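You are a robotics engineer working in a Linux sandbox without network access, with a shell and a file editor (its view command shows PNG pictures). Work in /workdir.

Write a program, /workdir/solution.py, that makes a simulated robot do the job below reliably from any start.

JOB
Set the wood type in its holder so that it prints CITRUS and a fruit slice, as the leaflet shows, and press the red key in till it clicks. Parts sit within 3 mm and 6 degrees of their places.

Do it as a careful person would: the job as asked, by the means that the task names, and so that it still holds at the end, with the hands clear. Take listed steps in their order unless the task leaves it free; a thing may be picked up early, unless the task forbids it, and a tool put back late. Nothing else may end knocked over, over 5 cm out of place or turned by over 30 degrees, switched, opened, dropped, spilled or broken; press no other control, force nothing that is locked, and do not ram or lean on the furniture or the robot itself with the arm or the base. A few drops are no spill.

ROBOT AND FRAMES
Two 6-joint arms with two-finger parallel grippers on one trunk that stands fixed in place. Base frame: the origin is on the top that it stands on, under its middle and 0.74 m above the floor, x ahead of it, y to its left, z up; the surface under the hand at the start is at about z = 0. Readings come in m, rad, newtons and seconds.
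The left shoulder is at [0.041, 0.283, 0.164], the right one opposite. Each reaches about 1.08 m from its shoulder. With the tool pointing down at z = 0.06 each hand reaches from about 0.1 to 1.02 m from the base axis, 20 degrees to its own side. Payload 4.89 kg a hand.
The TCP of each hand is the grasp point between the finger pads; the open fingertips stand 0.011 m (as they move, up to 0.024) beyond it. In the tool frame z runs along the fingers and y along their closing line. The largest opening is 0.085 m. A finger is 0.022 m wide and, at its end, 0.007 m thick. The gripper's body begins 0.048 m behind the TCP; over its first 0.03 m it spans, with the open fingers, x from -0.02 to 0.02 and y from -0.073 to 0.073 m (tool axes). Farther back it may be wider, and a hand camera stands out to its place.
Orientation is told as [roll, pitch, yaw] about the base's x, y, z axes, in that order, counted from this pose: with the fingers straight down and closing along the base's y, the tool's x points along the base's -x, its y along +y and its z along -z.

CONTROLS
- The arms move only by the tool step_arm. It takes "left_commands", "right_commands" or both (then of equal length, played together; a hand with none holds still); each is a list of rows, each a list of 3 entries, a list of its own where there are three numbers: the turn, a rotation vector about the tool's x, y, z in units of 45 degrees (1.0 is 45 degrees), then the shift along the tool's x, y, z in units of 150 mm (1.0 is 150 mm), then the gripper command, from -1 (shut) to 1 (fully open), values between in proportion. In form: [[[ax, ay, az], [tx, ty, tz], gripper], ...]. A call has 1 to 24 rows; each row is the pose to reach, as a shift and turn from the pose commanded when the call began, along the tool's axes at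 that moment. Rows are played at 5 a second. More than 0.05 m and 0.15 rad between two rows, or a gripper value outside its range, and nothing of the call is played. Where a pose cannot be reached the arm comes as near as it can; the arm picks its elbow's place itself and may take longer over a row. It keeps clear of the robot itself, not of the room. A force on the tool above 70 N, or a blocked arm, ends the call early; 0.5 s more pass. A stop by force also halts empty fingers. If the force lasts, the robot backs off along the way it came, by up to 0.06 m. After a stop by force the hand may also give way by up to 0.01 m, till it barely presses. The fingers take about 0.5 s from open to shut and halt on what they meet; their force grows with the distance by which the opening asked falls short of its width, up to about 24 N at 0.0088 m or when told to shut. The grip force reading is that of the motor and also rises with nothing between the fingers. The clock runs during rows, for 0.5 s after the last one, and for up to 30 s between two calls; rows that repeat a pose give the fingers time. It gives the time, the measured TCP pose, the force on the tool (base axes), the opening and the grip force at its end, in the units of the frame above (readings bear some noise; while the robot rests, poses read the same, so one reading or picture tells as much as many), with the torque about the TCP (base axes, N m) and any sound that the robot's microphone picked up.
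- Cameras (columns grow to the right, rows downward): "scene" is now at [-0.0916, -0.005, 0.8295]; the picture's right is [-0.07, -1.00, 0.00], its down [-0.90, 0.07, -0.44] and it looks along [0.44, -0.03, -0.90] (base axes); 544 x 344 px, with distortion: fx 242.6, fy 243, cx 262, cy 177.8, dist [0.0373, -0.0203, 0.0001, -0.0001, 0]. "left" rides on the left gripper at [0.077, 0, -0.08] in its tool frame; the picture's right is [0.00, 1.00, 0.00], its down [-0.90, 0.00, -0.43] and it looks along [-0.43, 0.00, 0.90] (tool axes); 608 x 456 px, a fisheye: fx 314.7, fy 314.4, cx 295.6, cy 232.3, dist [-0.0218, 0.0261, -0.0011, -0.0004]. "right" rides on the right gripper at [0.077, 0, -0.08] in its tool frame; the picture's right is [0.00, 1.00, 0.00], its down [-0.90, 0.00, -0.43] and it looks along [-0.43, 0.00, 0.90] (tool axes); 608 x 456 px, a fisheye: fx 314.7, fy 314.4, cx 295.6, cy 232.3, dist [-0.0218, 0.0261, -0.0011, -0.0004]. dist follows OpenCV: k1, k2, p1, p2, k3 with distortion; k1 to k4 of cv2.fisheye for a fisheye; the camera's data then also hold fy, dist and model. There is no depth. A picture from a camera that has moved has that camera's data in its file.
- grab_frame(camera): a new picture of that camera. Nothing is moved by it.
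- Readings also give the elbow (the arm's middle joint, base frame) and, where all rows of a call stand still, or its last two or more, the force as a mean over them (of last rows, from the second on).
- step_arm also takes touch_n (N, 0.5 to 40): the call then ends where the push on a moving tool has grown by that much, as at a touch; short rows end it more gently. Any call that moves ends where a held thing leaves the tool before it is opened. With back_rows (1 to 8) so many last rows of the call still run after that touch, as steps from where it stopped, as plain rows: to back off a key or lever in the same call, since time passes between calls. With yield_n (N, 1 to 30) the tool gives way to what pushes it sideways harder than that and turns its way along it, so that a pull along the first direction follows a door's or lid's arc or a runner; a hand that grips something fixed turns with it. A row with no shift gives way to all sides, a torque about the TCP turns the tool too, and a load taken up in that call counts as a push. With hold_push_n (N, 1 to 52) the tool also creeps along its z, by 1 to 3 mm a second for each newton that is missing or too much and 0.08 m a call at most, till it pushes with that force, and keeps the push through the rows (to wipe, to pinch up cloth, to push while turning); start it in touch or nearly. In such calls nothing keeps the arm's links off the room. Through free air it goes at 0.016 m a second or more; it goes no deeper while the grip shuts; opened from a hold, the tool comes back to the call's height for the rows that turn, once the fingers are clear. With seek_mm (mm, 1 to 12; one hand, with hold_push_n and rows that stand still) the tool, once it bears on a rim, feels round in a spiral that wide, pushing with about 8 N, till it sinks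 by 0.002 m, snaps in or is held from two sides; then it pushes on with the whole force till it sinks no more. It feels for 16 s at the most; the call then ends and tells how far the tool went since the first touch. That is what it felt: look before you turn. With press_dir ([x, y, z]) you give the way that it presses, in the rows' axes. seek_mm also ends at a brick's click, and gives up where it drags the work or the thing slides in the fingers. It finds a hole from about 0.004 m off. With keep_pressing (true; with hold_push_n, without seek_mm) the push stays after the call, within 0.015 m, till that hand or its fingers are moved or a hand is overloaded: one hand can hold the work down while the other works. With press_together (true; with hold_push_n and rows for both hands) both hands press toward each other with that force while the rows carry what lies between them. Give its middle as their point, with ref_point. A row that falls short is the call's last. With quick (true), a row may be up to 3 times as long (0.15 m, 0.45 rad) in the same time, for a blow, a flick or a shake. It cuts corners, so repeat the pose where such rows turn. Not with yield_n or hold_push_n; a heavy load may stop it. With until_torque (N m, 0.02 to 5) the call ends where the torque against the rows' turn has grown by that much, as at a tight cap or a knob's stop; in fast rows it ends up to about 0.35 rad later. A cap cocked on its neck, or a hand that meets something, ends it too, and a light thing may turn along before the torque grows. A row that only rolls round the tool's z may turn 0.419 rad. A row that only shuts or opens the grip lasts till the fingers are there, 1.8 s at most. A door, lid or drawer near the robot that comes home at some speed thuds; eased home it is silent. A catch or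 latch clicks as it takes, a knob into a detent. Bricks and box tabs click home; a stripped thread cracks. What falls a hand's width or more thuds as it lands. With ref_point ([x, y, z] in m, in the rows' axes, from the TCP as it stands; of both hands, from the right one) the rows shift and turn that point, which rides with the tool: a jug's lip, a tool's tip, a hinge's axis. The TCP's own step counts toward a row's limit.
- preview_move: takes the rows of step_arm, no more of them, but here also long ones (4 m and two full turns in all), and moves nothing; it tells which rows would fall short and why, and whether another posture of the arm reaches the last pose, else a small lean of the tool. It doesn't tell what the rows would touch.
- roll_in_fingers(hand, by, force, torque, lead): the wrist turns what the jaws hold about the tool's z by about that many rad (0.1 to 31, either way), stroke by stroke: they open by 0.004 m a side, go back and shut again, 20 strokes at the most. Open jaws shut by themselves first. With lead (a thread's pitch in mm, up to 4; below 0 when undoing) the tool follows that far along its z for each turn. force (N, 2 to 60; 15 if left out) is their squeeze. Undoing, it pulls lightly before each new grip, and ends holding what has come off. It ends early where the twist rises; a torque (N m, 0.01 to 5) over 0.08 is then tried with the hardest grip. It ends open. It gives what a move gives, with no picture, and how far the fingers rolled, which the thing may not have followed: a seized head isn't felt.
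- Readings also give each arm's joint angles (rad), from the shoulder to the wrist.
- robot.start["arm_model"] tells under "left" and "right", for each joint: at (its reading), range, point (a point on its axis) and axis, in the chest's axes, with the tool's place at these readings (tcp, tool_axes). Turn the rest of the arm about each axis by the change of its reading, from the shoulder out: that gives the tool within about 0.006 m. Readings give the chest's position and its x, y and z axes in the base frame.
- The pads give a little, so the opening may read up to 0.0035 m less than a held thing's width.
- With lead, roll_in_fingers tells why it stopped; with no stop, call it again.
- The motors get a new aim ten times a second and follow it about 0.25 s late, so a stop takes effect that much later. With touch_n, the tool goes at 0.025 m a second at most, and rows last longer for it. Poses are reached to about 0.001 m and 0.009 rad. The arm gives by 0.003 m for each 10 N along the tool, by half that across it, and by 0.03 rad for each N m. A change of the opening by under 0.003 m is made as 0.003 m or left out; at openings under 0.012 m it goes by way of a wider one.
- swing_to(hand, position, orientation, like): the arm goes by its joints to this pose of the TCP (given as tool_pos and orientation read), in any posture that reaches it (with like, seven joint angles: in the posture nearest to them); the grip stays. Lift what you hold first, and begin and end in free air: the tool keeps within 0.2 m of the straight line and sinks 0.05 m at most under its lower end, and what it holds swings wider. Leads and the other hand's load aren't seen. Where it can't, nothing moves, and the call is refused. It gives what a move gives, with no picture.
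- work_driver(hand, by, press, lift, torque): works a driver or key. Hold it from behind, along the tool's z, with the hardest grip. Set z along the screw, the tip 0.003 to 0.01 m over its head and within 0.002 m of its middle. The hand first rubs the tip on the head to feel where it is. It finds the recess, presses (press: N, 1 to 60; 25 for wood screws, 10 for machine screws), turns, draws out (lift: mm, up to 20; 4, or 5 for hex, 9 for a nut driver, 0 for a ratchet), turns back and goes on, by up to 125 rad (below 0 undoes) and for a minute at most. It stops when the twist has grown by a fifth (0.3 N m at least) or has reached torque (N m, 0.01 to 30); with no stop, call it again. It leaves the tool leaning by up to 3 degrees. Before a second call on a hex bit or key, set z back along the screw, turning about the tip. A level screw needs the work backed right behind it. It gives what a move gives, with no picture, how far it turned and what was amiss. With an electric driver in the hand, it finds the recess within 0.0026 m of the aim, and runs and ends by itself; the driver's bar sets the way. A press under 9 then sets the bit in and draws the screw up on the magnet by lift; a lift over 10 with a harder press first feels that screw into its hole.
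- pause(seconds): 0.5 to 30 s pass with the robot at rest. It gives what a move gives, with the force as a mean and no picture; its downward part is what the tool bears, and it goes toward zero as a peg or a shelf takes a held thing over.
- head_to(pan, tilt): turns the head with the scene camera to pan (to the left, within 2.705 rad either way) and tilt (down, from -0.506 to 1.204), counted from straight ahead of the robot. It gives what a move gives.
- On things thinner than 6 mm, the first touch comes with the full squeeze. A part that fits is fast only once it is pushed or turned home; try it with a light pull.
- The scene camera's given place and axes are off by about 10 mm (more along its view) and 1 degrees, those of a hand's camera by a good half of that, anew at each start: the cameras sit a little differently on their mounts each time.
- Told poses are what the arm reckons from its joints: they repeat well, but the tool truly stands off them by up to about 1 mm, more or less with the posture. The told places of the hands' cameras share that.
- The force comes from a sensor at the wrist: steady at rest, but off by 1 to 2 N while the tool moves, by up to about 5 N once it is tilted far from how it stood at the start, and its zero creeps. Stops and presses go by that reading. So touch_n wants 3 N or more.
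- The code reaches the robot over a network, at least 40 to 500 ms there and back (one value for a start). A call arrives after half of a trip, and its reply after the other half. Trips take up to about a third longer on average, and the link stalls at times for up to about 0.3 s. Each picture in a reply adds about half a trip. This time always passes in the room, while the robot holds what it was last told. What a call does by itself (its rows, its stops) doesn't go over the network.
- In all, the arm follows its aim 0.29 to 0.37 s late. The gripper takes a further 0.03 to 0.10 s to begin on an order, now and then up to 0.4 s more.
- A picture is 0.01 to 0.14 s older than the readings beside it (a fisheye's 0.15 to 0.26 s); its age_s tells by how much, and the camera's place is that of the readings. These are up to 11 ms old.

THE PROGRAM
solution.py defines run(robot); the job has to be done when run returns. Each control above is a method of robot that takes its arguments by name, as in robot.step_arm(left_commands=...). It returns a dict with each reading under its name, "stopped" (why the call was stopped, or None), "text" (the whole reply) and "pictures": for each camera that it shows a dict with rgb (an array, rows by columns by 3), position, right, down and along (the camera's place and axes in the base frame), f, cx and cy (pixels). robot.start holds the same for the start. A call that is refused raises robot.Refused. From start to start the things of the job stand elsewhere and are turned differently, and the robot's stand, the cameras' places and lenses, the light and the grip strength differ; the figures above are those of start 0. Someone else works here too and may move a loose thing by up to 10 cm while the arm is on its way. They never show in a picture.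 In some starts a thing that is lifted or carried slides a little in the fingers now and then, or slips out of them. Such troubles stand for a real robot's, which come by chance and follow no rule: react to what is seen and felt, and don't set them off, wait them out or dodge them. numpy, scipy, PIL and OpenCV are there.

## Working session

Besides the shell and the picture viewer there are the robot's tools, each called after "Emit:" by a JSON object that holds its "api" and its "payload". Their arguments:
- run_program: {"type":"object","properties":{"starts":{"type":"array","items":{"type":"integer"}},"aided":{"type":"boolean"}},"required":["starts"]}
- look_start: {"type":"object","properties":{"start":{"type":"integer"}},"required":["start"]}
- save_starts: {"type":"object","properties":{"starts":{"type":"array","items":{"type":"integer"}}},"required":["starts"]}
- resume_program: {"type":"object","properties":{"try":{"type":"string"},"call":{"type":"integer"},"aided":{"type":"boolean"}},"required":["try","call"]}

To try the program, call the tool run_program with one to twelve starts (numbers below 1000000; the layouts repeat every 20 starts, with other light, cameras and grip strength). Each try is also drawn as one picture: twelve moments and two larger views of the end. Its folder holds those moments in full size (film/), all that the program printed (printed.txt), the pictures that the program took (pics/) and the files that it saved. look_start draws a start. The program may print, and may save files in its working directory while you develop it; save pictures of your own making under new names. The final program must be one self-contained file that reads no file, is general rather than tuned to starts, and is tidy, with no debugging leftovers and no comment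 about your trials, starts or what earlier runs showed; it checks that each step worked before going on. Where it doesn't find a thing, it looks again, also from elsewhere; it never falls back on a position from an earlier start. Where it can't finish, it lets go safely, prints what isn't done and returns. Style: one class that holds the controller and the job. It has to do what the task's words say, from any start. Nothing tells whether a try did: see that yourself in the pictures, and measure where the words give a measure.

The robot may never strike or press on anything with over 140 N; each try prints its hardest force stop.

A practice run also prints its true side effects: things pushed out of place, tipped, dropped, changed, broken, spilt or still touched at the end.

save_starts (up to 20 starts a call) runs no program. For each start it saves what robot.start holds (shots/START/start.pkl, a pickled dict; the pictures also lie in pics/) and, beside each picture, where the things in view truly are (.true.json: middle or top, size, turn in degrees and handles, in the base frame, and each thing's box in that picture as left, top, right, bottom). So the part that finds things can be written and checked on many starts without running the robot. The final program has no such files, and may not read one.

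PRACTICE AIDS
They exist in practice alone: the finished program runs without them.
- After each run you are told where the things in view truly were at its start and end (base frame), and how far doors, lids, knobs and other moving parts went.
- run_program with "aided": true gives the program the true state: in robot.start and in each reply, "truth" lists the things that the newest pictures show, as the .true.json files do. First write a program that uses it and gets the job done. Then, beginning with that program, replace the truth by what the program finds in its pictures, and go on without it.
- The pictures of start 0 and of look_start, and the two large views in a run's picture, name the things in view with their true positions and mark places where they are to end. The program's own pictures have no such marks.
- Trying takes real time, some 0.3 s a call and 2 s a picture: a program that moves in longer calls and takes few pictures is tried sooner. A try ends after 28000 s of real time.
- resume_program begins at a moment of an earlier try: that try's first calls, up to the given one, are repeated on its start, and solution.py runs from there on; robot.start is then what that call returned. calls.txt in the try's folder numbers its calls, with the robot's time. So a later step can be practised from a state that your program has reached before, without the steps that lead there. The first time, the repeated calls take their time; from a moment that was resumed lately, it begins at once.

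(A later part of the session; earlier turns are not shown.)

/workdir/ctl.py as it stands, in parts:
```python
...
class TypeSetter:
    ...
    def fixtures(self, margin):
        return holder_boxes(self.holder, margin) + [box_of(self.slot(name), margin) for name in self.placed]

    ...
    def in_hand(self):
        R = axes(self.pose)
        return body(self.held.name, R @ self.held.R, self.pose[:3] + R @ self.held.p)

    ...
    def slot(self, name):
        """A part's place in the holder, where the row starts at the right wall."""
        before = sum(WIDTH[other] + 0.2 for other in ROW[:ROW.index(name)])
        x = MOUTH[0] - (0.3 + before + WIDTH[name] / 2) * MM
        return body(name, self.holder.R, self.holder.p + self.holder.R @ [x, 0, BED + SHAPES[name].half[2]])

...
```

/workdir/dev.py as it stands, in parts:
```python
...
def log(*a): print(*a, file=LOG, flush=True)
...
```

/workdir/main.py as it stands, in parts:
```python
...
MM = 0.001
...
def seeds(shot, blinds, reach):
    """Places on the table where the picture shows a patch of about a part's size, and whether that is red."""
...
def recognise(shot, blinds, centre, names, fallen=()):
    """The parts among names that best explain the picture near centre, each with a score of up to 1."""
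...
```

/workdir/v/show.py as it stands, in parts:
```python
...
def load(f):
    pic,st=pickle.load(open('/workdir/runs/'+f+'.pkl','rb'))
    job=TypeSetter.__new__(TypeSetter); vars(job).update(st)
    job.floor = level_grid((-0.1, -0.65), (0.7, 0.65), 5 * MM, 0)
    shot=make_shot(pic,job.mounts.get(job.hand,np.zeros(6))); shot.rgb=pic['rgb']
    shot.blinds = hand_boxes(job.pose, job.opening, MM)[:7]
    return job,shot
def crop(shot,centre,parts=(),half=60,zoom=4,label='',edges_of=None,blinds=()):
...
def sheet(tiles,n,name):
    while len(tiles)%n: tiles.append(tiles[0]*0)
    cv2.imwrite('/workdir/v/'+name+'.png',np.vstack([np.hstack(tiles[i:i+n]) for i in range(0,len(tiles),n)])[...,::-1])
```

Emit:
{"api": "run_program", "payload": {"starts": [21,22,23,24,25,26,27,28]}}

```text
start 21: the program ran to its end; ended at 126 s after 86 calls; force stops 0; side effects: none; picture: runs/020_start21/film.png
truly, at the start (base frame, m): letter c block middle [0.167, -0.061, 0.012], turned 162.0 degrees; letter i block middle [0.209, -0.195, 0.012], turned -175.0 degrees; letter t block middle [0.442, -0.17, 0.012], turned -64.0 degrees; letter r block middle [0.371, 0.158, 0.012], turned 94.0 degrees; letter u block middle [0.295, -0.096, 0.012], turned -2.0 degrees; letter s block middle [0.368, 0.213, 0.012], turned -16.0 degrees; fruit slice block middle [0.393, -0.018, 0.012], turned 47.0 degrees; locking key middle [0.364, 0.037, 0.008], turned 176.0 degrees; leaflet middle [0.583, 0.108, 0.133], turned -88.0 degrees; leaflet middle [0.592, -0.621, 0.133], turned -90.0 degrees; letter o block middle [0.329, 0.319, 0.012], turned -95.0 degrees; blue whole pan middle [0.366, -0.365, 0.006], turned -83.0 degrees; black whole pan middle [0.366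, -0.419, 0.006], turned -92.0 degrees
truly, at the end (base frame, m): letter c block middle [0.278, 0.007, 0.033], turned -90.0 degrees; letter i block middle [0.279, 0.028, 0.033], turned -90.0 degrees; letter t block middle [0.442, -0.17, 0.012], turned -64.0 degrees; letter r block middle [0.371, 0.158, 0.012], turned 94.0 degrees; letter u block middle [0.295, -0.096, 0.012], turned -2.0 degrees; letter s block middle [0.368, 0.213, 0.012], turned -16.0 degrees; fruit slice block middle [0.393, -0.018, 0.012], turned 47.0 degrees; locking key middle [0.364, 0.037, 0.008], turned 176.0 degrees; letter e block middle [0.249, -0.171, 0.012], turned -97.0 degrees; leaflet middle [0.583, 0.108, 0.133], turned -88.0 degrees; letter o block middle [0.329, 0.319, 0.012], turned -95.0 degrees; yellow whole pan middle [0.3, -0.284, 0.006], turned -98.0 degrees; pink whole pan middle [0.234, -0.284, 0.006], turned -87.0 degrees; orange whole pan middle [0.3, -0.338, 0.006], turned -98.0 degrees; purple whole pan middle [0.234, -0.338, 0.006], turned -95.0 degrees
truly, parts that move: white card box left front ear turns from 90 (shut) to 0 (open) degrees: -0 at the start, -0 to -0 on the way, -0 at the end; white card box inner wall turns from 90 (shut) to 0 (open) degrees: -0 at the start, -0 to -0 on the way, -0 at the end
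Not done: the I is not seated. Still to set: I, T, R, U, S, slice, key.

start 22: the program ran to its end; ended at 369 s after 248 calls; force stops 0; side effects: none; picture: runs/020_start22/film.png
truly, at the start (base frame, m): letter c block middle [0.329, 0.317, 0.012], turned 159.0 degrees; letter i block middle [0.271, -0.156, 0.012], turned 4.0 degrees; letter t block middle [0.403, -0.052, 0.012], turned -64.0 degrees; letter r block middle [0.385, 0.14, 0.012], turned -163.0 degrees; letter u block middle [0.316, -0.125, 0.012], turned 84.0 degrees; letter s block middle [0.324, 0.104, 0.012], turned 109.0 degrees; fruit slice block middle [0.183, 0.304, 0.012], turned -36.0 degrees; locking key middle [0.131, -0.084, 0.008], turned -79.0 degrees; leaflet middle [0.548, 0.071, 0.133], turned -84.0 degrees; letter o block middle [0.277, 0.292, 0.012], turned -93.0 degrees
truly, at the end (base frame, m): letter c block middle [0.239, -0.023, 0.033], turned -88.0 degrees; letter i block middle [0.239, -0.006, 0.033], turned 92.0 degrees; letter t block middle [0.238, 0.011, 0.033], turned -88.0 degrees; letter r block middle [0.237, 0.032, 0.033], turned -88.0 degrees; letter u block middle [0.236, 0.054, 0.033], turned -88.0 degrees; letter s block middle [0.235, 0.075, 0.033], turned 92.0 degrees; fruit slice block middle [0.235, 0.1, 0.033], turned 92.0 degrees; locking key middle [0.234, 0.123, 0.032], turned 93.0 degrees; letter o block middle [0.277, 0.292, 0.012], turned -93.0 degrees; letter e block middle [0.216, -0.201, 0.012], turned -95.0 degrees; leaflet middle [0.548, 0.071, 0.133], turned -84.0 degrees; yellow whole pan middle [0.271, -0.312, 0.006], turned -96.0 degrees; pink whole pan middle [0.205, -0.314, 0.006], turned -85.0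 degrees
truly, parts that move: white card box inner wall turns from 90 (shut) to 0 (open) degrees: -0 at the start, -0 to -0 on the way, -0 at the end; white card box wall top turns from 90 (shut) to 0 (open) degrees: -0 at the start, -0 to -0 on the way, -0 at the end; white card box left front ear turns from 90 (shut) to 0 (open) degrees: -0 at the start, -0 to -0 on the way, -0 at the end; white card box front wall turns from 90 (shut) to 0 (open) degrees: -0 at the start, -0 to -0 on the way, -0 at the end

start 23: the program ran to its end; ended at 419 s after 231 calls; force stops 0; side effects: none; picture: runs/020_start23/film.png
truly, at the start (base frame, m): letter c block middle [0.335, 0.133, 0.012], turned -164.0 degrees; letter i block middle [0.396, -0.207, 0.012], turned 125.0 degrees; letter t block middle [0.419, -0.09, 0.012], turned -81.0 degrees; letter r block middle [0.387, 0.158, 0.012], turned -162.0 degrees; letter u block middle [0.127, 0.017, 0.012], turned 67.0 degrees; letter s block middle [0.182, 0.245, 0.012], turned 100.0 degrees; fruit slice block middle [0.397, -0.012, 0.012], turned 107.0 degrees; locking key middle [0.348, -0.114, 0.008], turned 8.0 degrees; leaflet middle [0.567, 0.118, 0.133], turned -81.0 degrees; blue whole pan middle [0.386, -0.366, 0.006], turned -77.0 degrees; yellow whole pan middle [0.312, -0.292, 0.006], turned -93.0 degrees; black whole pan middle [0.391, -0.419, 0.006], turned -86.0 degrees; orange whole pan middle [0.317, -0.345, 0.006], turned -92.0 degrees; brown whole pan middle [0.323, -0.399, 0.006], turned -78.0 degrees; letter e block middle [0.25, -0.184, 0.012], turned -91.0 degrees; letter o block middle [0.281, 0.311, 0.012], turned -89.0 degrees
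truly, at the end (base frame, m): letter c block middle [0.263, -0.005, 0.033], turned -84.0 degrees; letter i block middle [0.261, 0.012, 0.033], turned 96.0 degrees; letter t block middle [0.259, 0.029, 0.033], turned -84.0 degrees; letter r block middle [0.257, 0.049, 0.033], turned -84.0 degrees; letter u block middle [0.255, 0.072, 0.033], turned -84.0 degrees; letter s block middle [0.253, 0.093, 0.033], turned 96.0 degrees; fruit slice block middle [0.251, 0.117, 0.033], turned -84.0 degrees; locking key middle [0.248, 0.142, 0.031], turned 96.0 degrees; letter o block middle [0.281, 0.311, 0.012], turned -89.0 degrees; letter e block middle [0.25, -0.184, 0.012], turned -91.0 degrees; leaflet middle [0.567, 0.118, 0.133], turned -81.0 degrees; yellow whole pan middle [0.312, -0.292, 0.006], turned -93.0 degrees; pink whole pan middle [0.246, -0.298, 0.006], turned -82.0 degrees; pocket paint tin middle [0.013, 0.782, 0.009], turned -81.0 degrees
truly, parts that move: white card box inner wall turns from 90 (shut) to 0 (open) degrees: -0 at the start, -0 to -0 on the way, -0 at the end

start 24: the program ran to its end; ended at 406 s after 279 calls; force stops 0; side effects: none; picture: runs/020_start24/film.png
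truly, at the start (base frame, m): letter c block middle [0.326, -0.089, 0.012], turned -22.0 degrees; letter i block middle [0.235, -0.294, 0.012], turned 169.0 degrees; letter t block middle [0.161, -0.236, 0.012], turned -108.0 degrees; letter r block middle [0.391, 0.089, 0.012], turned 18.0 degrees; letter u block middle [0.401, -0.058, 0.012], turned 96.0 degrees; letter s block middle [0.338, -0.282, 0.012], turned -136.0 degrees; fruit slice block middle [0.467, 0.126, 0.012], turned -70.0 degrees; locking key middle [0.148, -0.302, 0.008], turned -174.0 degrees; letter o block middle [0.324, 0.109, 0.012], turned -100.0 degrees; leaflet middle [0.564, -0.202, 0.133], turned -93.0 degrees; leaflet middle [0.506, -0.85, 0.133], turned -95.0 degrees; blue whole pan middle [0.302, -0.575, 0.006], turned -88.0 degrees
truly, at the end (base frame, m): letter c block middle [0.248, -0.198, 0.033], turned -95.0 degrees; letter i block middle [0.249, -0.181, 0.033], turned -95.0 degrees; letter t block middle [0.251, -0.164, 0.033], turned -95.0 degrees; letter r block middle [0.253, -0.143, 0.033], turned -95.0 degrees; letter u block middle [0.254, -0.121, 0.033], turned -95.0 degrees; letter s block middle [0.256, -0.098, 0.033], turned 85.0 degrees; fruit slice block middle [0.467, 0.126, 0.012], turned -70.0 degrees; locking key middle [0.148, -0.302, 0.008], turned -174.0 degrees; letter o block middle [0.324, 0.109, 0.012], turned -100.0 degrees; leaflet middle [0.564, -0.202, 0.133], turned -93.0 degrees
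truly, parts that move: white card box front wall turns from 90 (shut) to 0 (open) degrees: -0 at the start, -0 to -0 on the way, -0 at the end; white card box wall top turns from 90 (shut) to 0 (open) degrees: -0 at the start, -0 to -0 on the way, -0 at the end
Not done: neither hand can get at the slice. Still to set: slice, key.

start 25: the program ran to its end; ended at 361 s after 224 calls; force stops 0; side effects: none; picture: runs/020_start25/film.png
truly, at the start (base frame, m): letter c block middle [0.253, 0.203, 0.012], turned 132.0 degrees; letter i block middle [0.351, -0.087, 0.012], turned -147.0 degrees; letter t block middle [0.379, -0.279, 0.012], turned -56.0 degrees; letter r block middle [0.133, -0.016, 0.012], turned -117.0 degrees; letter u block middle [0.33, 0.029, 0.012], turned -138.0 degrees; letter s block middle [0.352, -0.158, 0.012], turned 160.0 degrees; fruit slice block middle [0.244, 0.259, 0.012], turned -105.0 degrees; locking key middle [0.181, -0.268, 0.008], turned -180.0 degrees; leaflet middle [0.526, -0.09, 0.133], turned -87.0 degrees; letter o block middle [0.257, 0.141, 0.012], turned -93.0 degrees
truly, at the end (base frame, m): letter c block middle [0.219, -0.173, 0.033], turned -88.0 degrees; letter i block middle [0.219, -0.156, 0.033], turned -88.0 degrees; letter t block middle [0.218, -0.14, 0.033], turned -88.0 degrees; letter r block middle [0.217, -0.119, 0.033], turned -88.0 degrees; letter u block middle [0.216, -0.096, 0.033], turned -88.0 degrees; letter s block middle [0.215, -0.074, 0.033], turned -88.0 degrees; fruit slice block middle [0.244, 0.259, 0.012], turned -105.0 degrees; locking key middle [0.181, -0.268, 0.008], turned -180.0 degrees; letter o block middle [0.257, 0.141, 0.012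], turned -93.0 degrees; brush carton middle [0.207, 0.635, 0.009], turned -85.0 degrees; paper pack middle [0.117, 0.631, 0.008], turned -85.0 degrees; white card box left front ear middle [0.008, 0.818, 0.002], turned to -0.0 degrees (shut 90.0, open 0.0)
truly, parts that move: white card box front wall turns from 90 (shut) to 0 (open) degrees: -0 at the start, -0 to -0 on the way, -0 at the end; white card box wall top turns from 90 (shut) to 0 (open) degrees: -0 at the start, -0 to -0 on the way, -0 at the end; white card box left front ear turns from 90 (shut) to 0 (open) degrees: -0 at the start, -0 to -0 on the way, -0 at the end; white card box left side turns from 90 (shut) to 0 (open) degrees: 0 at the start, 0 to 0 on the way, 0 at the end; white card box inner wall turns from 90 (shut) to 0 (open) degrees: -0 at the start, -0 to -0 on the way, -0 at the end; white card box right front ear turns from 90 (shut) to 0 (open) degrees: -0 at the start, -0 to -0 on the way, -0 at the end
Not done: neither hand can get at the slice. Still to set: slice, key.

start 26: the program ran to its end; ended at 540 s after 370 calls; force stops 0; side effects: none; picture: runs/020_start26/film.png
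truly, at the start (base frame, m): letter c block middle [0.436, 0.25, 0.012], turned -172.0 degrees; letter i block middle [0.163, 0.042, 0.012], turned 152.0 degrees; letter t block middle [0.291, -0.162, 0.012], turned 156.0 degrees; letter r block middle [0.341, 0.201, 0.012], turned -70.0 degrees; letter u block middle [0.387, -0.278, 0.012], turned -151.0 degrees; letter s block middle [0.349, -0.178, 0.012], turned 125.0 degrees; fruit slice block middle [0.408, -0.095, 0.012], turned 17.0 degrees; locking key middle [0.376, 0.037, 0.008], turned 145.0 degrees; leaflet middle [0.574, 0.008, 0.133], turned -79.0 degrees; leaflet middle [0.648, -0.675, 0.133], turned -86.0 degrees; blue whole pan middle [0.403, -0.437, 0.006], turned -79.0 degrees; black whole pan middle [0.407, -0.49, 0.006], turned -88.0 degrees; orange whole pan middle [0.335, -0.415, 0.006], turned -94.0 degrees; brown whole pan middle [0.339, -0.468, 0.006], turned -80.0 degrees; yellow whole pan middle [0.331, -0.361, 0.006], turned -94.0 degrees; green whole pan middle [0.343, -0.522, 0.006], turned -87.0 degrees
truly, at the end (base frame, m): letter c block middle [0.288, -0.073, 0.033], turned -86.0 degrees; letter i block middle [0.287, -0.056, 0.033], turned 94.0 degrees; letter t block middle [0.286, -0.039, 0.033], turned -86.0 degrees; letter r block middle [0.285, -0.018, 0.033], turned -86.0 degrees; letter u block middle [0.283, 0.004, 0.033], turned -86.0 degrees; letter s block middle [0.282, 0.025, 0.033], turned 94.0 degrees; fruit slice block middle [0.28, 0.049, 0.033], turned -176.0 degrees; locking key middle [0.278, 0.073, 0.031], turned 94.0 degrees; leaflet middle [0.574, 0.008, 0.133], turned -79.0 degrees; letter o block middle [0.315, 0.243, 0.012], turned -91.0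 degrees; letter e block middle [0.272, -0.252, 0.012], turned -93.0 degrees; yellow whole pan middle [0.331, -0.361, 0.006], turned -94.0 degrees; pink whole pan middle [0.265, -0.366, 0.006], turned -83.0 degrees
truly, parts that move: white card box inner wall turns from 90 (shut) to 0 (open) degrees: -0 at the start, -0 to -0 on the way, -0 at the end

start 27: the program ran to its end; ended at 355 s after 225 calls; force stops 0; side effects: none; picture: runs/020_start27/film.png
truly, at the start (base frame, m): letter c block middle [0.162, 0.049, 0.012], turned 144.0 degrees; letter i block middle [0.316, -0.194, 0.012], turned -24.0 degrees; letter t block middle [0.408, 0.065, 0.012], turned -178.0 degrees; letter r block middle [0.387, -0.075, 0.012], turned 94.0 degrees; letter u block middle [0.14, -0.01, 0.012], turned 180.0 degrees; letter s block middle [0.235, 0.253, 0.012], turned 72.0 degrees; fruit slice block middle [0.262, 0.205, 0.012], turned 83.0 degrees; locking key middle [0.407, -0.258, 0.008], turned 120.0 degrees; leaflet middle [0.586, -0.135, 0.133], turned -89.0 degrees; letter o block middle [0.378, 0.234, 0.012], turned -100.0 degrees; letter e block middle [0.255, -0.247, 0.012], turned -102.0 degrees
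truly, at the end (base frame, m): letter c block middle [0.301, -0.073, 0.033], turned -95.0 degrees; letter i block middle [0.302, -0.056, 0.033], turned -95.0 degrees; letter t block middle [0.303, -0.04, 0.033], turned -95.0 degrees; letter r block middle [0.306, -0.019, 0.033], turned -95.0 degrees; letter u block middle [0.307, 0.003, 0.033], turned -95.0 degrees; letter s block middle [0.31, 0.024, 0.033], turned -95.0 degrees; fruit slice block middle [0.311, 0.049, 0.033], turned -95.0 degrees; locking key middle [0.314, 0.072, 0.031], turned -95.0 degrees; letter o block middle [0.378, 0.234, 0.012], turned -100.0 degrees; letter e block middle [0.255, -0.247, 0.012], turned -102.0 degrees; leaflet middle [0.586, -0.135, 0.133], turned -89.0 degrees; yellow whole pan middle [0.296, -0.364, 0.006], turned -103.0 degrees; pink whole pan middle [0.23, -0.359, 0.006], turned -92.0 degrees
truly, parts that move: white card box left front ear turns from 90 (shut) to 0 (open) degrees: -0 at the start, -0 to -0 on the way, -0 at the end

start 28: the program ran to its end; ended at 761 s after 601 calls; force stops 0; side effects: none; picture: runs/020_start28/film.png
truly, at the start (base frame, m): letter c block middle [0.279, 0.083, 0.012], turned 128.0 degrees; letter i block middle [0.402, -0.12, 0.012], turned -76.0 degrees; letter t block middle [0.048, -0.21, 0.012], turned -40.0 degrees; letter r block middle [0.127, -0.019, 0.012], turned -151.0 degrees; letter u block middle [0.399, -0.247, 0.012], turned -31.0 degrees; letter s block middle [0.365, 0.141, 0.012], turned 37.0 degrees; fruit slice block middle [0.087, -0.137, 0.012], turned 28.0 degrees; locking key middle [0.103, -0.243, 0.008], turned 75.0 degrees; leaflet middle [0.56, -0.1, 0.133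], turned -97.0 degrees; leaflet middle [0.472, -0.829, 0.133], turned -96.0 degrees; letter o block middle [0.311, 0.134, 0.012], turned -101.0 degrees; black whole pan middle [0.268, -0.604, 0.006], turned -98.0 degrees; blue whole pan middle [0.274, -0.55, 0.006], turned -89.0 degrees; brown whole pan middle [0.205, -0.57, 0.006], turned -90.0 degrees; green whole pan middle [0.2, -0.623, 0.006], turned -97.0 degrees; orange whole pan middle [0.211, -0.516, 0.006], turned -104.0 degrees
truly, at the end (base frame, m): letter c block middle [0.227, -0.171, 0.033], turned -96.0 degrees; letter i block middle [0.229, -0.154, 0.033], turned -96.0 degrees; letter t block middle [0.231, -0.138, 0.033], turned -96.0 degrees; letter r block middle [0.233, -0.117, 0.033], turned -96.0 degrees; letter u block middle [0.236, -0.095, 0.033], turned -96.0 degrees; letter s block middle [0.238, -0.074, 0.033], turned -96.0 degrees; fruit slice block middle [0.241, -0.05, 0.033], turned -6.0 degrees; locking key middle [0.34, -0.021, 0.01], turned 90.0 degrees; letter o block middle [0.311, 0.134, 0.012], turned -101.0 degrees; leaflet middle [0.56, -0.1, 0.133], turned -97.0 degrees; letter e block middle [0.178, -0.344, 0.012], turned -103.0 degrees
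Not done: the key could not be set. Still to set: key.
```

```bash
cd /workdir && cat > sumlog.py <<'E'
import sys,glob,re
for d in sorted(sum([glob.glob('runs/'+a) for a in sys.argv[1:]],[])):
    L=open(d+'/log.txt').read().split('\n'); o=[]
    for i,l in enumerate(L):
        if l.startswith('> set_part'): o.append('\n  '+l.split()[2]+':')
        elif l.startswith('> pick_up'): o.append(l.split()[2])
        elif l.startswith('< pick_up False'): o.append('MISS')
        elif l.startswith('< insert False'): o.append('INSERT-FAIL')
        elif l.startswith('> change_hands'): o.append('CHANGE')
        elif l.startswith('< plan None'): o.append('noplan')
        elif l.startswith('< check_hold False'): o.append('HOLD?')
        elif l.startswith('< is_set False'): o.append('NOTSET')
        elif l.startswith('> rescue'): o.append('RESCUE')
        elif 'Traceback' in l: o.append('CRASH')
        elif l.startswith('      #'):
            n=l.split()[0]
            if 'seek_mm' in l: o.append('seek')
            if 'heard' in l: o.append(re.search(r"'heard', ([^)]*)",l).group(1)+n)
            if 'stopped in' in l and 'TOUCH' not in l and 'seek_mm' not in l: o.append('STOP'+n+'['+l.split('hand):')[-1][:60]+']')
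            if 'out of reach' in l: o.append('OOR'+n)
    s=' '.join(o)
    s=re.sub(r'\n  (\w+): set (?=\n|$)',r'',s+' ')
    print(d[5:],s.replace('\n',' |'))
E
python3 sumlog.py '020_*'
```

```text
020_start21  |  I: set INSERT-FAIL set NOTSET 
020_start22  |  R: set MISS set  |  slice: set seek  |  key: tip set 'snap'#244 
020_start23  |  I: set seek  |  U: move set  |  key: tip set INSERT-FAIL set 'snap'#226 
020_start24  |  C: set seek  |  I: move set seek  |  T: move set  |  slice: 
020_start25  |  T: set INSERT-FAIL set seek  |  S: set seek  |  slice: 
020_start26  |  U: set seek  |  S: set seek  |  slice: set STOP#175[ the held thing left the tool ] MISS set MISS set seek  |  key: move move tip set INSERT-FAIL set INSERT-FAIL set INSERT-FAIL set INSERT-FAIL set 'snap'#365 
020_start27  |  I: set MISS set  |  key: tip set INSERT-FAIL set 'snap'#219 
020_start28  |  C: set seek  |  I: set INSERT-FAIL set seek  |  T: move set  |  R: move set  |  U: set seek  |  key: move move move tip set INSERT-FAIL set INSERT-FAIL tip tip set INSERT-FAIL set INSERT-FAIL set INSERT-FAIL tip tip set seek INSERT-FAIL 
```

```bash
cd /workdir && cat > lg.sh <<'E'
# usage: lg.sh run from_pattern nlines
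grep -m1 -A$3 -- "$2" runs/$1/log.txt | sed -E 's/^ +//; s/ T\[[^]]*\]//; s/stopped in row [0-9]+ \((right|left) hand\)://; s/ cpu[0-9.]+//; s/, /,/g' | cut -c1-${4:-200}
E
sh lg.sh 020_start21 "set_part I" 70
```

```text
> set_part I
preview: right hand would fall short: row 5,6 (row 5: joint 6 at its end (1 is at the shoulder); short by 0.017 m and 0.803 rad; another posture of the arm reaches the 
< plan set I@[208.4,-195.6,10.0]/[0.0,0.0,-175.4] pose [214.8,-195.1,35.1] [0.0,0.0,5.0] open 44 
#54 t83.8 r n15 [214.7,-194.3,87.9] [0.1,0.2,4.5] o44.1 F[-0.3,1.2,-0.1]   
< look shot s055
< note [I@[208.8,-194.8,10.0]/[0.0,0.0,5.1] sc0.90 su0.84] 
> pick_up set I@[208.8,-194.8,10.0]/[0.0,0.0,-174.9] pose [215.3,-194.2,35.1] [0.0,0.0,5.0] open 44
#56 t85.4 r n3 [215.3,-194.6,50.0] [0.0,-0.1,5.2] o44.1 F[-0.1,0.0,-0.4]   
#57 t86.9 r n4 [215.6,-194.3,35.1] [0.1,-0.1,5.2] o44.1 F[-0.8,0.6,-0.7] {'touch_n': 5}  
#58 t88.3 r n3 [215.6,-194.2,35.1] [0.1,-0.1,5.2] o29.9 F[-0.6,0.4,-0.4]   
#59 t90.1 r n6 [215.6,-194.2,87.8] [0.1,-0.1,5.2] o29.9 F[0.2,0.3,-1.5]   
< pick_up True 
> insert I
#60 t93.8 r n15 [277.0,32.7,87.3] [0.1,0.1,89.8] o29.9 F[0.1,-0.3,-0.7]   
< look shot s061
align [-0.1,-0.0,-0.1,-0.0,0.4,-0.1] 0.43
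< check_hold True I@[1.6,0.2,24.4]/[-179.8,19.0,0.2]
< insert False 
> set_aside
> put_down I@[360.0,-80.0,10.0]/[0.0,-0.0,-90.3]
#63 t96.1 r n7 [360.6,-86.4,87.9] [0.1,-18.8,89.8] o29.9 F[0.8,0.8,1.2]   
< look shot s064
align [0.1,0.0,0.1,0.0,-0.3,0.1] 0.44
< check_hold True I@[5.2,-0.0,27.6]/[-179.9,3.8,0.2]
< note [U@[293.6,-95.8,10.0]/[0.0,0.0,-1.9] sc0.89 su0.97] 
#65 t97.8 r n3 [360.2,-76.7,50.2] [-0.2,-3.8,90.0] o29.9 F[0.4,0.6,-0.2]   
#66 t100.4 r n11 [360.1,-76.6,35.6] [-0.2,-3.9,90.0] o29.9 F[0.7,0.7,0.2] {'touch_n': 3}  TOUCH 
#67 t101.6 r n3 [360.1,-76.6,35.6] [-0.2,-3.9,90.0] o29.9 F[0.7,0.8,0.2]   
#68 t103.0 r n3 [360.1,-76.6,35.5] [-0.2,-3.9,90.0] o44.1 F[0.8,0.6,-0.2]   
#69 t104.9 r n6 [360.2,-76.8,88.3] [-0.2,-3.9,90.0] o44.1 F[0.5,0.9,-1.3]   
< put_down None 
< set_aside None 
< plan set I@[360.0,-80.0,10.0]/[0.0,-0.0,-90.3] pose [360.0,-73.5,35.1] [0.0,0.0,90.0] open 44 
#71 t106.3 r n3 [360.7,-73.8,88.0] [0.1,0.1,90.0] o44.1 F[-0.4,0.1,-0.9]   
< look shot s072
< note [E@[246.7,-171.1,10.0]/[0.0,0.0,-97.0] sc0.94 su0.98; U@[294.1,-96.0,10.0]/[0.0,0.0,-2.5] sc0.92 su0.97; I@[360.2,-81.5,10.0]/[0.0,0.0,90.0] sc0.93 su0.96; T@[442.0,-170.5,10.0]/[0.0,0.0,-64.3]
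> pick_up set I@[360.2,-81.5,10.0]/[0.0,0.0,-90.0] pose [360.2,-75.0,35.1] [0.0,-0.0,90.0] open 44
#73 t108.0 r n3 [360.3,-74.8,49.8] [0.1,0.0,90.0] o44.1 F[0.0,0.3,-0.3]   
#74 t109.5 r n4 [360.3,-75.0,34.5] [0.1,0.1,90.0] o44.1 F[0.0,0.8,-0.6] {'touch_n': 5}  
#75 t110.9 r n3 [360.2,-75.1,35.2] [0.1,0.0,90.0] o29.9 F[-0.2,0.7,1.0]   
#76 t112.7 r n6 [359.9,-75.1,88.1] [0.1,0.1,90.0] o29.9 F[-0.4,0.6,-1.6]   
< pick_up True 
> insert I
#77 t114.6 r n6 [277.7,33.1,87.9] [0.1,0.0,90.0] o29.9 F[-0.2,0.5,-1.2]   
< look shot s078
align [-0.2,0.0,-0.2,-0.0,0.8,0.0] 0.33
< check_hold True I@[10.4,0.1,24.4]/[-179.9,-0.3,0.0]
#79 t115.8 r n2 [278.5,37.0,81.2] [0.1,0.1,90.0] o29.9 F[-0.1,-0.3,0.1]   
#80 t118.9 r n12 [278.7,37.1,56.2] [0.1,0.1,90.0] o29.9 F[-1.3,-0.4,2.4] {'touch_n': 8}  
#81 t120.3 r n4 [278.4,34.3,56.1] [0.1,0.3,89.5] o29.9 F[-0.2,2.0,2.6] {'touch_n': 6}  
#82 t121.4 r n4 [278.4,34.1,56.1] [0.1,0.4,89.5] o29.9 F[-0.4,0.9,-0.1] {'touch_n': 4}  TOUCH 
#83 t122.8 r n3 [278.4,34.2,56.1] [0.1,0.4,89.5] o40.0 F[-0.5,0.9,-0.5]   
#84 t124.5 r n5 [278.3,34.3,88.0] [0.1,0.4,89.5] o40.0 F[-0.9,0.4,-0.7]   
< insert True 
< look shot s085
> is_set shot I
align [-0.8,0.1,-2.1] 0.52
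< is_set False 
#86 t126.4 r n6 [277.9,33.8,220.4] [0.1,0.4,89.5] o40.0 F[-0.3,0.2,-0.7]   
END
```

```bash
cd /workdir && sh lg.sh 020_start26 "set_part slice" 50 230
```

```text
> set_part slice
preview: right hand would fall short: row 6,7 (row 6: joint 6 at its end (1 is at the shoulder); short by 0.01 m and 0.873 rad; another posture of the arm reaches the l
< plan set slice@[406.8,-95.7,10.0]/[0.0,0.0,-72.7] pose [406.8,-95.7,35.1] [0.0,0.0,107.0] open 44 
#142 t222.3 r n8 [406.9,-95.3,88.0] [0.2,0.0,107.2] o43.7 F[-1.0,-0.1,-0.3]   
< look shot s143
< note [] 
#145 t227.9 r n22 [380.1,-130.3,199.9] [0.0,-0.2,0.2] o85.3 F[-0.6,0.1,-0.4]   
< look shot s146
< note [E@[270.5,-252.1,10.0]/[0.0,0.0,-93.0] sc0.97 su1.00; key@[376.7,37.6,8.0]/[-152.1,90.0,0.0] sc0.95 su0.96; slice@[407.4,-95.6,10.0]/[0.0,0.0,17.3] sc0.94 su0.96] 
#147 t230.6 r n7 [282.7,-0.1,200.5] [0.0,-0.2,0.3] o85.3 F[0.3,0.0,-0.7]   
< plan set slice@[407.4,-95.6,10.0]/[0.0,0.0,17.3] pose [407.4,-95.6,35.1] [0.0,0.0,17.0] open 44 
#149 t233.8 r n11 [407.5,-95.6,87.9] [0.1,0.1,17.2] o44.0 F[-0.4,0.1,0.2]   
< look shot s150
< note [] 
#152 t236.8 r n9 [379.8,-130.2,199.9] [-0.1,-0.1,0.0] o84.9 F[-0.3,0.5,-0.2]   
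< look shot s153
< note [E@[270.5,-251.8,10.0]/[0.0,0.0,-92.8] sc0.97 su1.00; key@[376.7,37.9,8.0]/[-152.2,90.0,0.0] sc0.95 su0.98; slice@[407.4,-95.3,10.0]/[0.0,0.0,17.1] sc0.94 su0.96] 
#154 t239.4 r n7 [283.5,-0.3,200.0] [0.0,0.2,0.0] o84.9 F[-0.6,-0.1,0.1]   
< plan set slice@[407.4,-95.3,10.0]/[0.0,0.0,17.1] pose [407.4,-95.3,35.1] [0.0,0.0,17.0] open 44 
#156 t242.6 r n11 [407.1,-95.0,88.4] [0.2,0.1,17.2] o44.0 F[-0.5,0.3,0.5]   
< look shot s157
< note [] 
#159 t245.6 r n9 [379.8,-129.6,199.9] [0.1,0.2,-0.1] o84.9 F[-0.1,0.5,0.2]   
< look shot s160
< note [E@[270.5,-251.9,10.0]/[0.0,0.0,-92.5] sc0.97 su1.00; key@[376.6,38.0,8.0]/[-151.6,90.0,0.0] sc0.96 su0.96; slice@[407.4,-95.2,10.0]/[0.0,0.0,17.3] sc0.94 su0.96] 
#161 t248.2 r n7 [282.8,-0.3,200.0] [-0.1,0.1,-0.1] o84.9 F[0.4,0.2,-0.2]   
< plan set slice@[407.4,-95.2,10.0]/[0.0,0.0,17.3] pose [407.4,-95.2,35.1] [0.0,0.0,17.0] open 44 
#163 t251.4 r n11 [407.8,-95.0,88.1] [0.1,0.0,17.1] o44.0 F[-0.3,-0.4,0.2]   
< look shot s164
< note [] 
#166 t254.4 r n9 [379.9,-130.1,199.9] [-0.2,0.2,0.0] o84.9 F[-0.2,0.7,0.3]   
< look shot s167
< note [E@[270.5,-251.9,10.0]/[0.0,0.0,-92.4] sc0.97 su1.00; key@[376.4,37.8,8.0]/[-151.9,90.0,0.0] sc0.95 su0.89; slice@[407.3,-95.4,10.0]/[0.0,0.0,17.6] sc0.94 su0.97] 
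#168 t257.1 r n7 [282.5,-0.7,199.9] [0.1,0.0,0.0] o84.9 F[-0.3,0.1,-0.3]   
< plan set slice@[407.3,-95.4,10.0]/[0.0,0.0,17.6] pose [407.3,-95.4,35.1] [0.0,0.0,18.0] open 44 
#170 t260.4 r n11 [407.3,-95.3,88.3] [-0.3,-0.2,17.4] o44.0 F[-1.2,0.4,0.0]   
< look shot s171
< note [slice@[407.6,-95.1,10.0]/[0.0,0.0,17.4] sc0.95 su0.95] 
> pick_up set slice@[407.6,-95.1,10.0]/[0.0,0.0,17.4] pose [407.6,-95.1,35.1] [0.0,0.0,17.0] open 44
#172 t262.1 r n3 [407.6,-95.3,49.5] [-0.3,-0.2,17.4] o44.0 F[-0.6,0.4,0.1]   
#173 t263.6 r n4 [407.8,-95.1,34.6] [-0.1,0.3,17.4] o44.0 F[-0.4,0.5,-0.1] {'touch_n': 5}  
#174 t265.2 r n3 [407.8,-95.1,34.7] [-0.1,0.2,17.4] o30.1 F[-0.3,0.4,0.6]   
#175 t266.6 r n6 [407.7,-95.4,88.5] [-0.1,0.2,17.4] o0.0 F[-0.6,0.2,-0.9]   the held thing left the tool 
#176 t267.9 r n3 [407.6,-95.5,88.3] [-0.1,0.2,17.4] o0.0 F[-0.5,0.3,-0.8]   
< pick_up False 
#178 t270.5 r n9 [379.9,-129.9,199.7] [0.2,-0.1,-0.1] o84.9 F[0.2,0.4,0.2]   
< look shot s179
< note [E@[270.3,-251.8,10.0]/[0.0,0.0,-92.7] sc0.97 su1.00; key@[376.5,37.8,8.0]/[-152.1,90.0,0.0] sc0.95 su0.92; slice@[413.8,-92.5,10.0]/[0.0,0.0,60.0] sc0.93 su0.98] 
#180 t273.3 r n7 [283.2,-0.3,199.8] [-0.1,0.2,-0.1] o84.9 F[0.2,-0.5,0.1]   
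< plan set slice@[413.8,-92.5,10.0]/[0.0,0.0,150.0] pose [413.8,-92.5,35.1] [0.0,0.0,-30.0] open 44 
#182 t276.5 r n11 [414.1,-92.2,88.3] [0.0,0.1,-30.0] o43.7 F[-0.4,-0.1,0.9]   
```

```bash
cd /workdir/v && cat > a5.py <<'E'
from show import *
T=[]
for s in ('020_start21/s061','020_start21/s064','020_start21/s078'):
    job,shot=load(s); p=job.in_hand()
    T.append(crop(shot,p.p,[p],half=50,zoom=4,label=s))
job,shot=load('020_start21/s085'); p=job.slot('I'); T.append(crop(shot,p.p,[p],half=50,zoom=4,label='s085',edges_of=sign_edges))
for s in ('020_start26/s143','020_start26/s150','020_start26/s157','020_start26/s171'):
    job,shot=load(s); c=np.array([.4075,-.0953,.016])
    T.append(crop(shot,c,half=50,zoom=4,label=s))
    bl=job.fixtures(1.5*MM)
    print(s,[(np.round(a,3),b) for a,b in seeds(shot,bl,0.15)],[(f.name,round(f.score,2),round(f.support,2)) for f in recognise(shot,bl,c,['slice','O','E'])])
sheet(T,4,'a1')
E
python3 a5.py
```

```text
020_start26/s143 [(array([ 0.412, -0.106,  0.016]), np.False_), (array([ 0.506, -0.1  ,  0.016]), np.False_), (array([ 0.53 , -0.062,  0.016]), np.False_)] [('slice', np.float32(0.95), np.float64(0.94))]
020_start26/s150 [(array([ 0.395, -0.098,  0.016]), np.False_)] [('slice', np.float32(0.95), np.float64(0.9))]
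020_start26/s157 [(array([ 0.395, -0.098,  0.016]), np.False_)] [('slice', np.float32(0.95), np.float64(0.91))]
020_start26/s171 [(array([ 0.406, -0.096,  0.016]), np.False_)] [('slice', np.float32(0.95), np.float64(0.94))]
```

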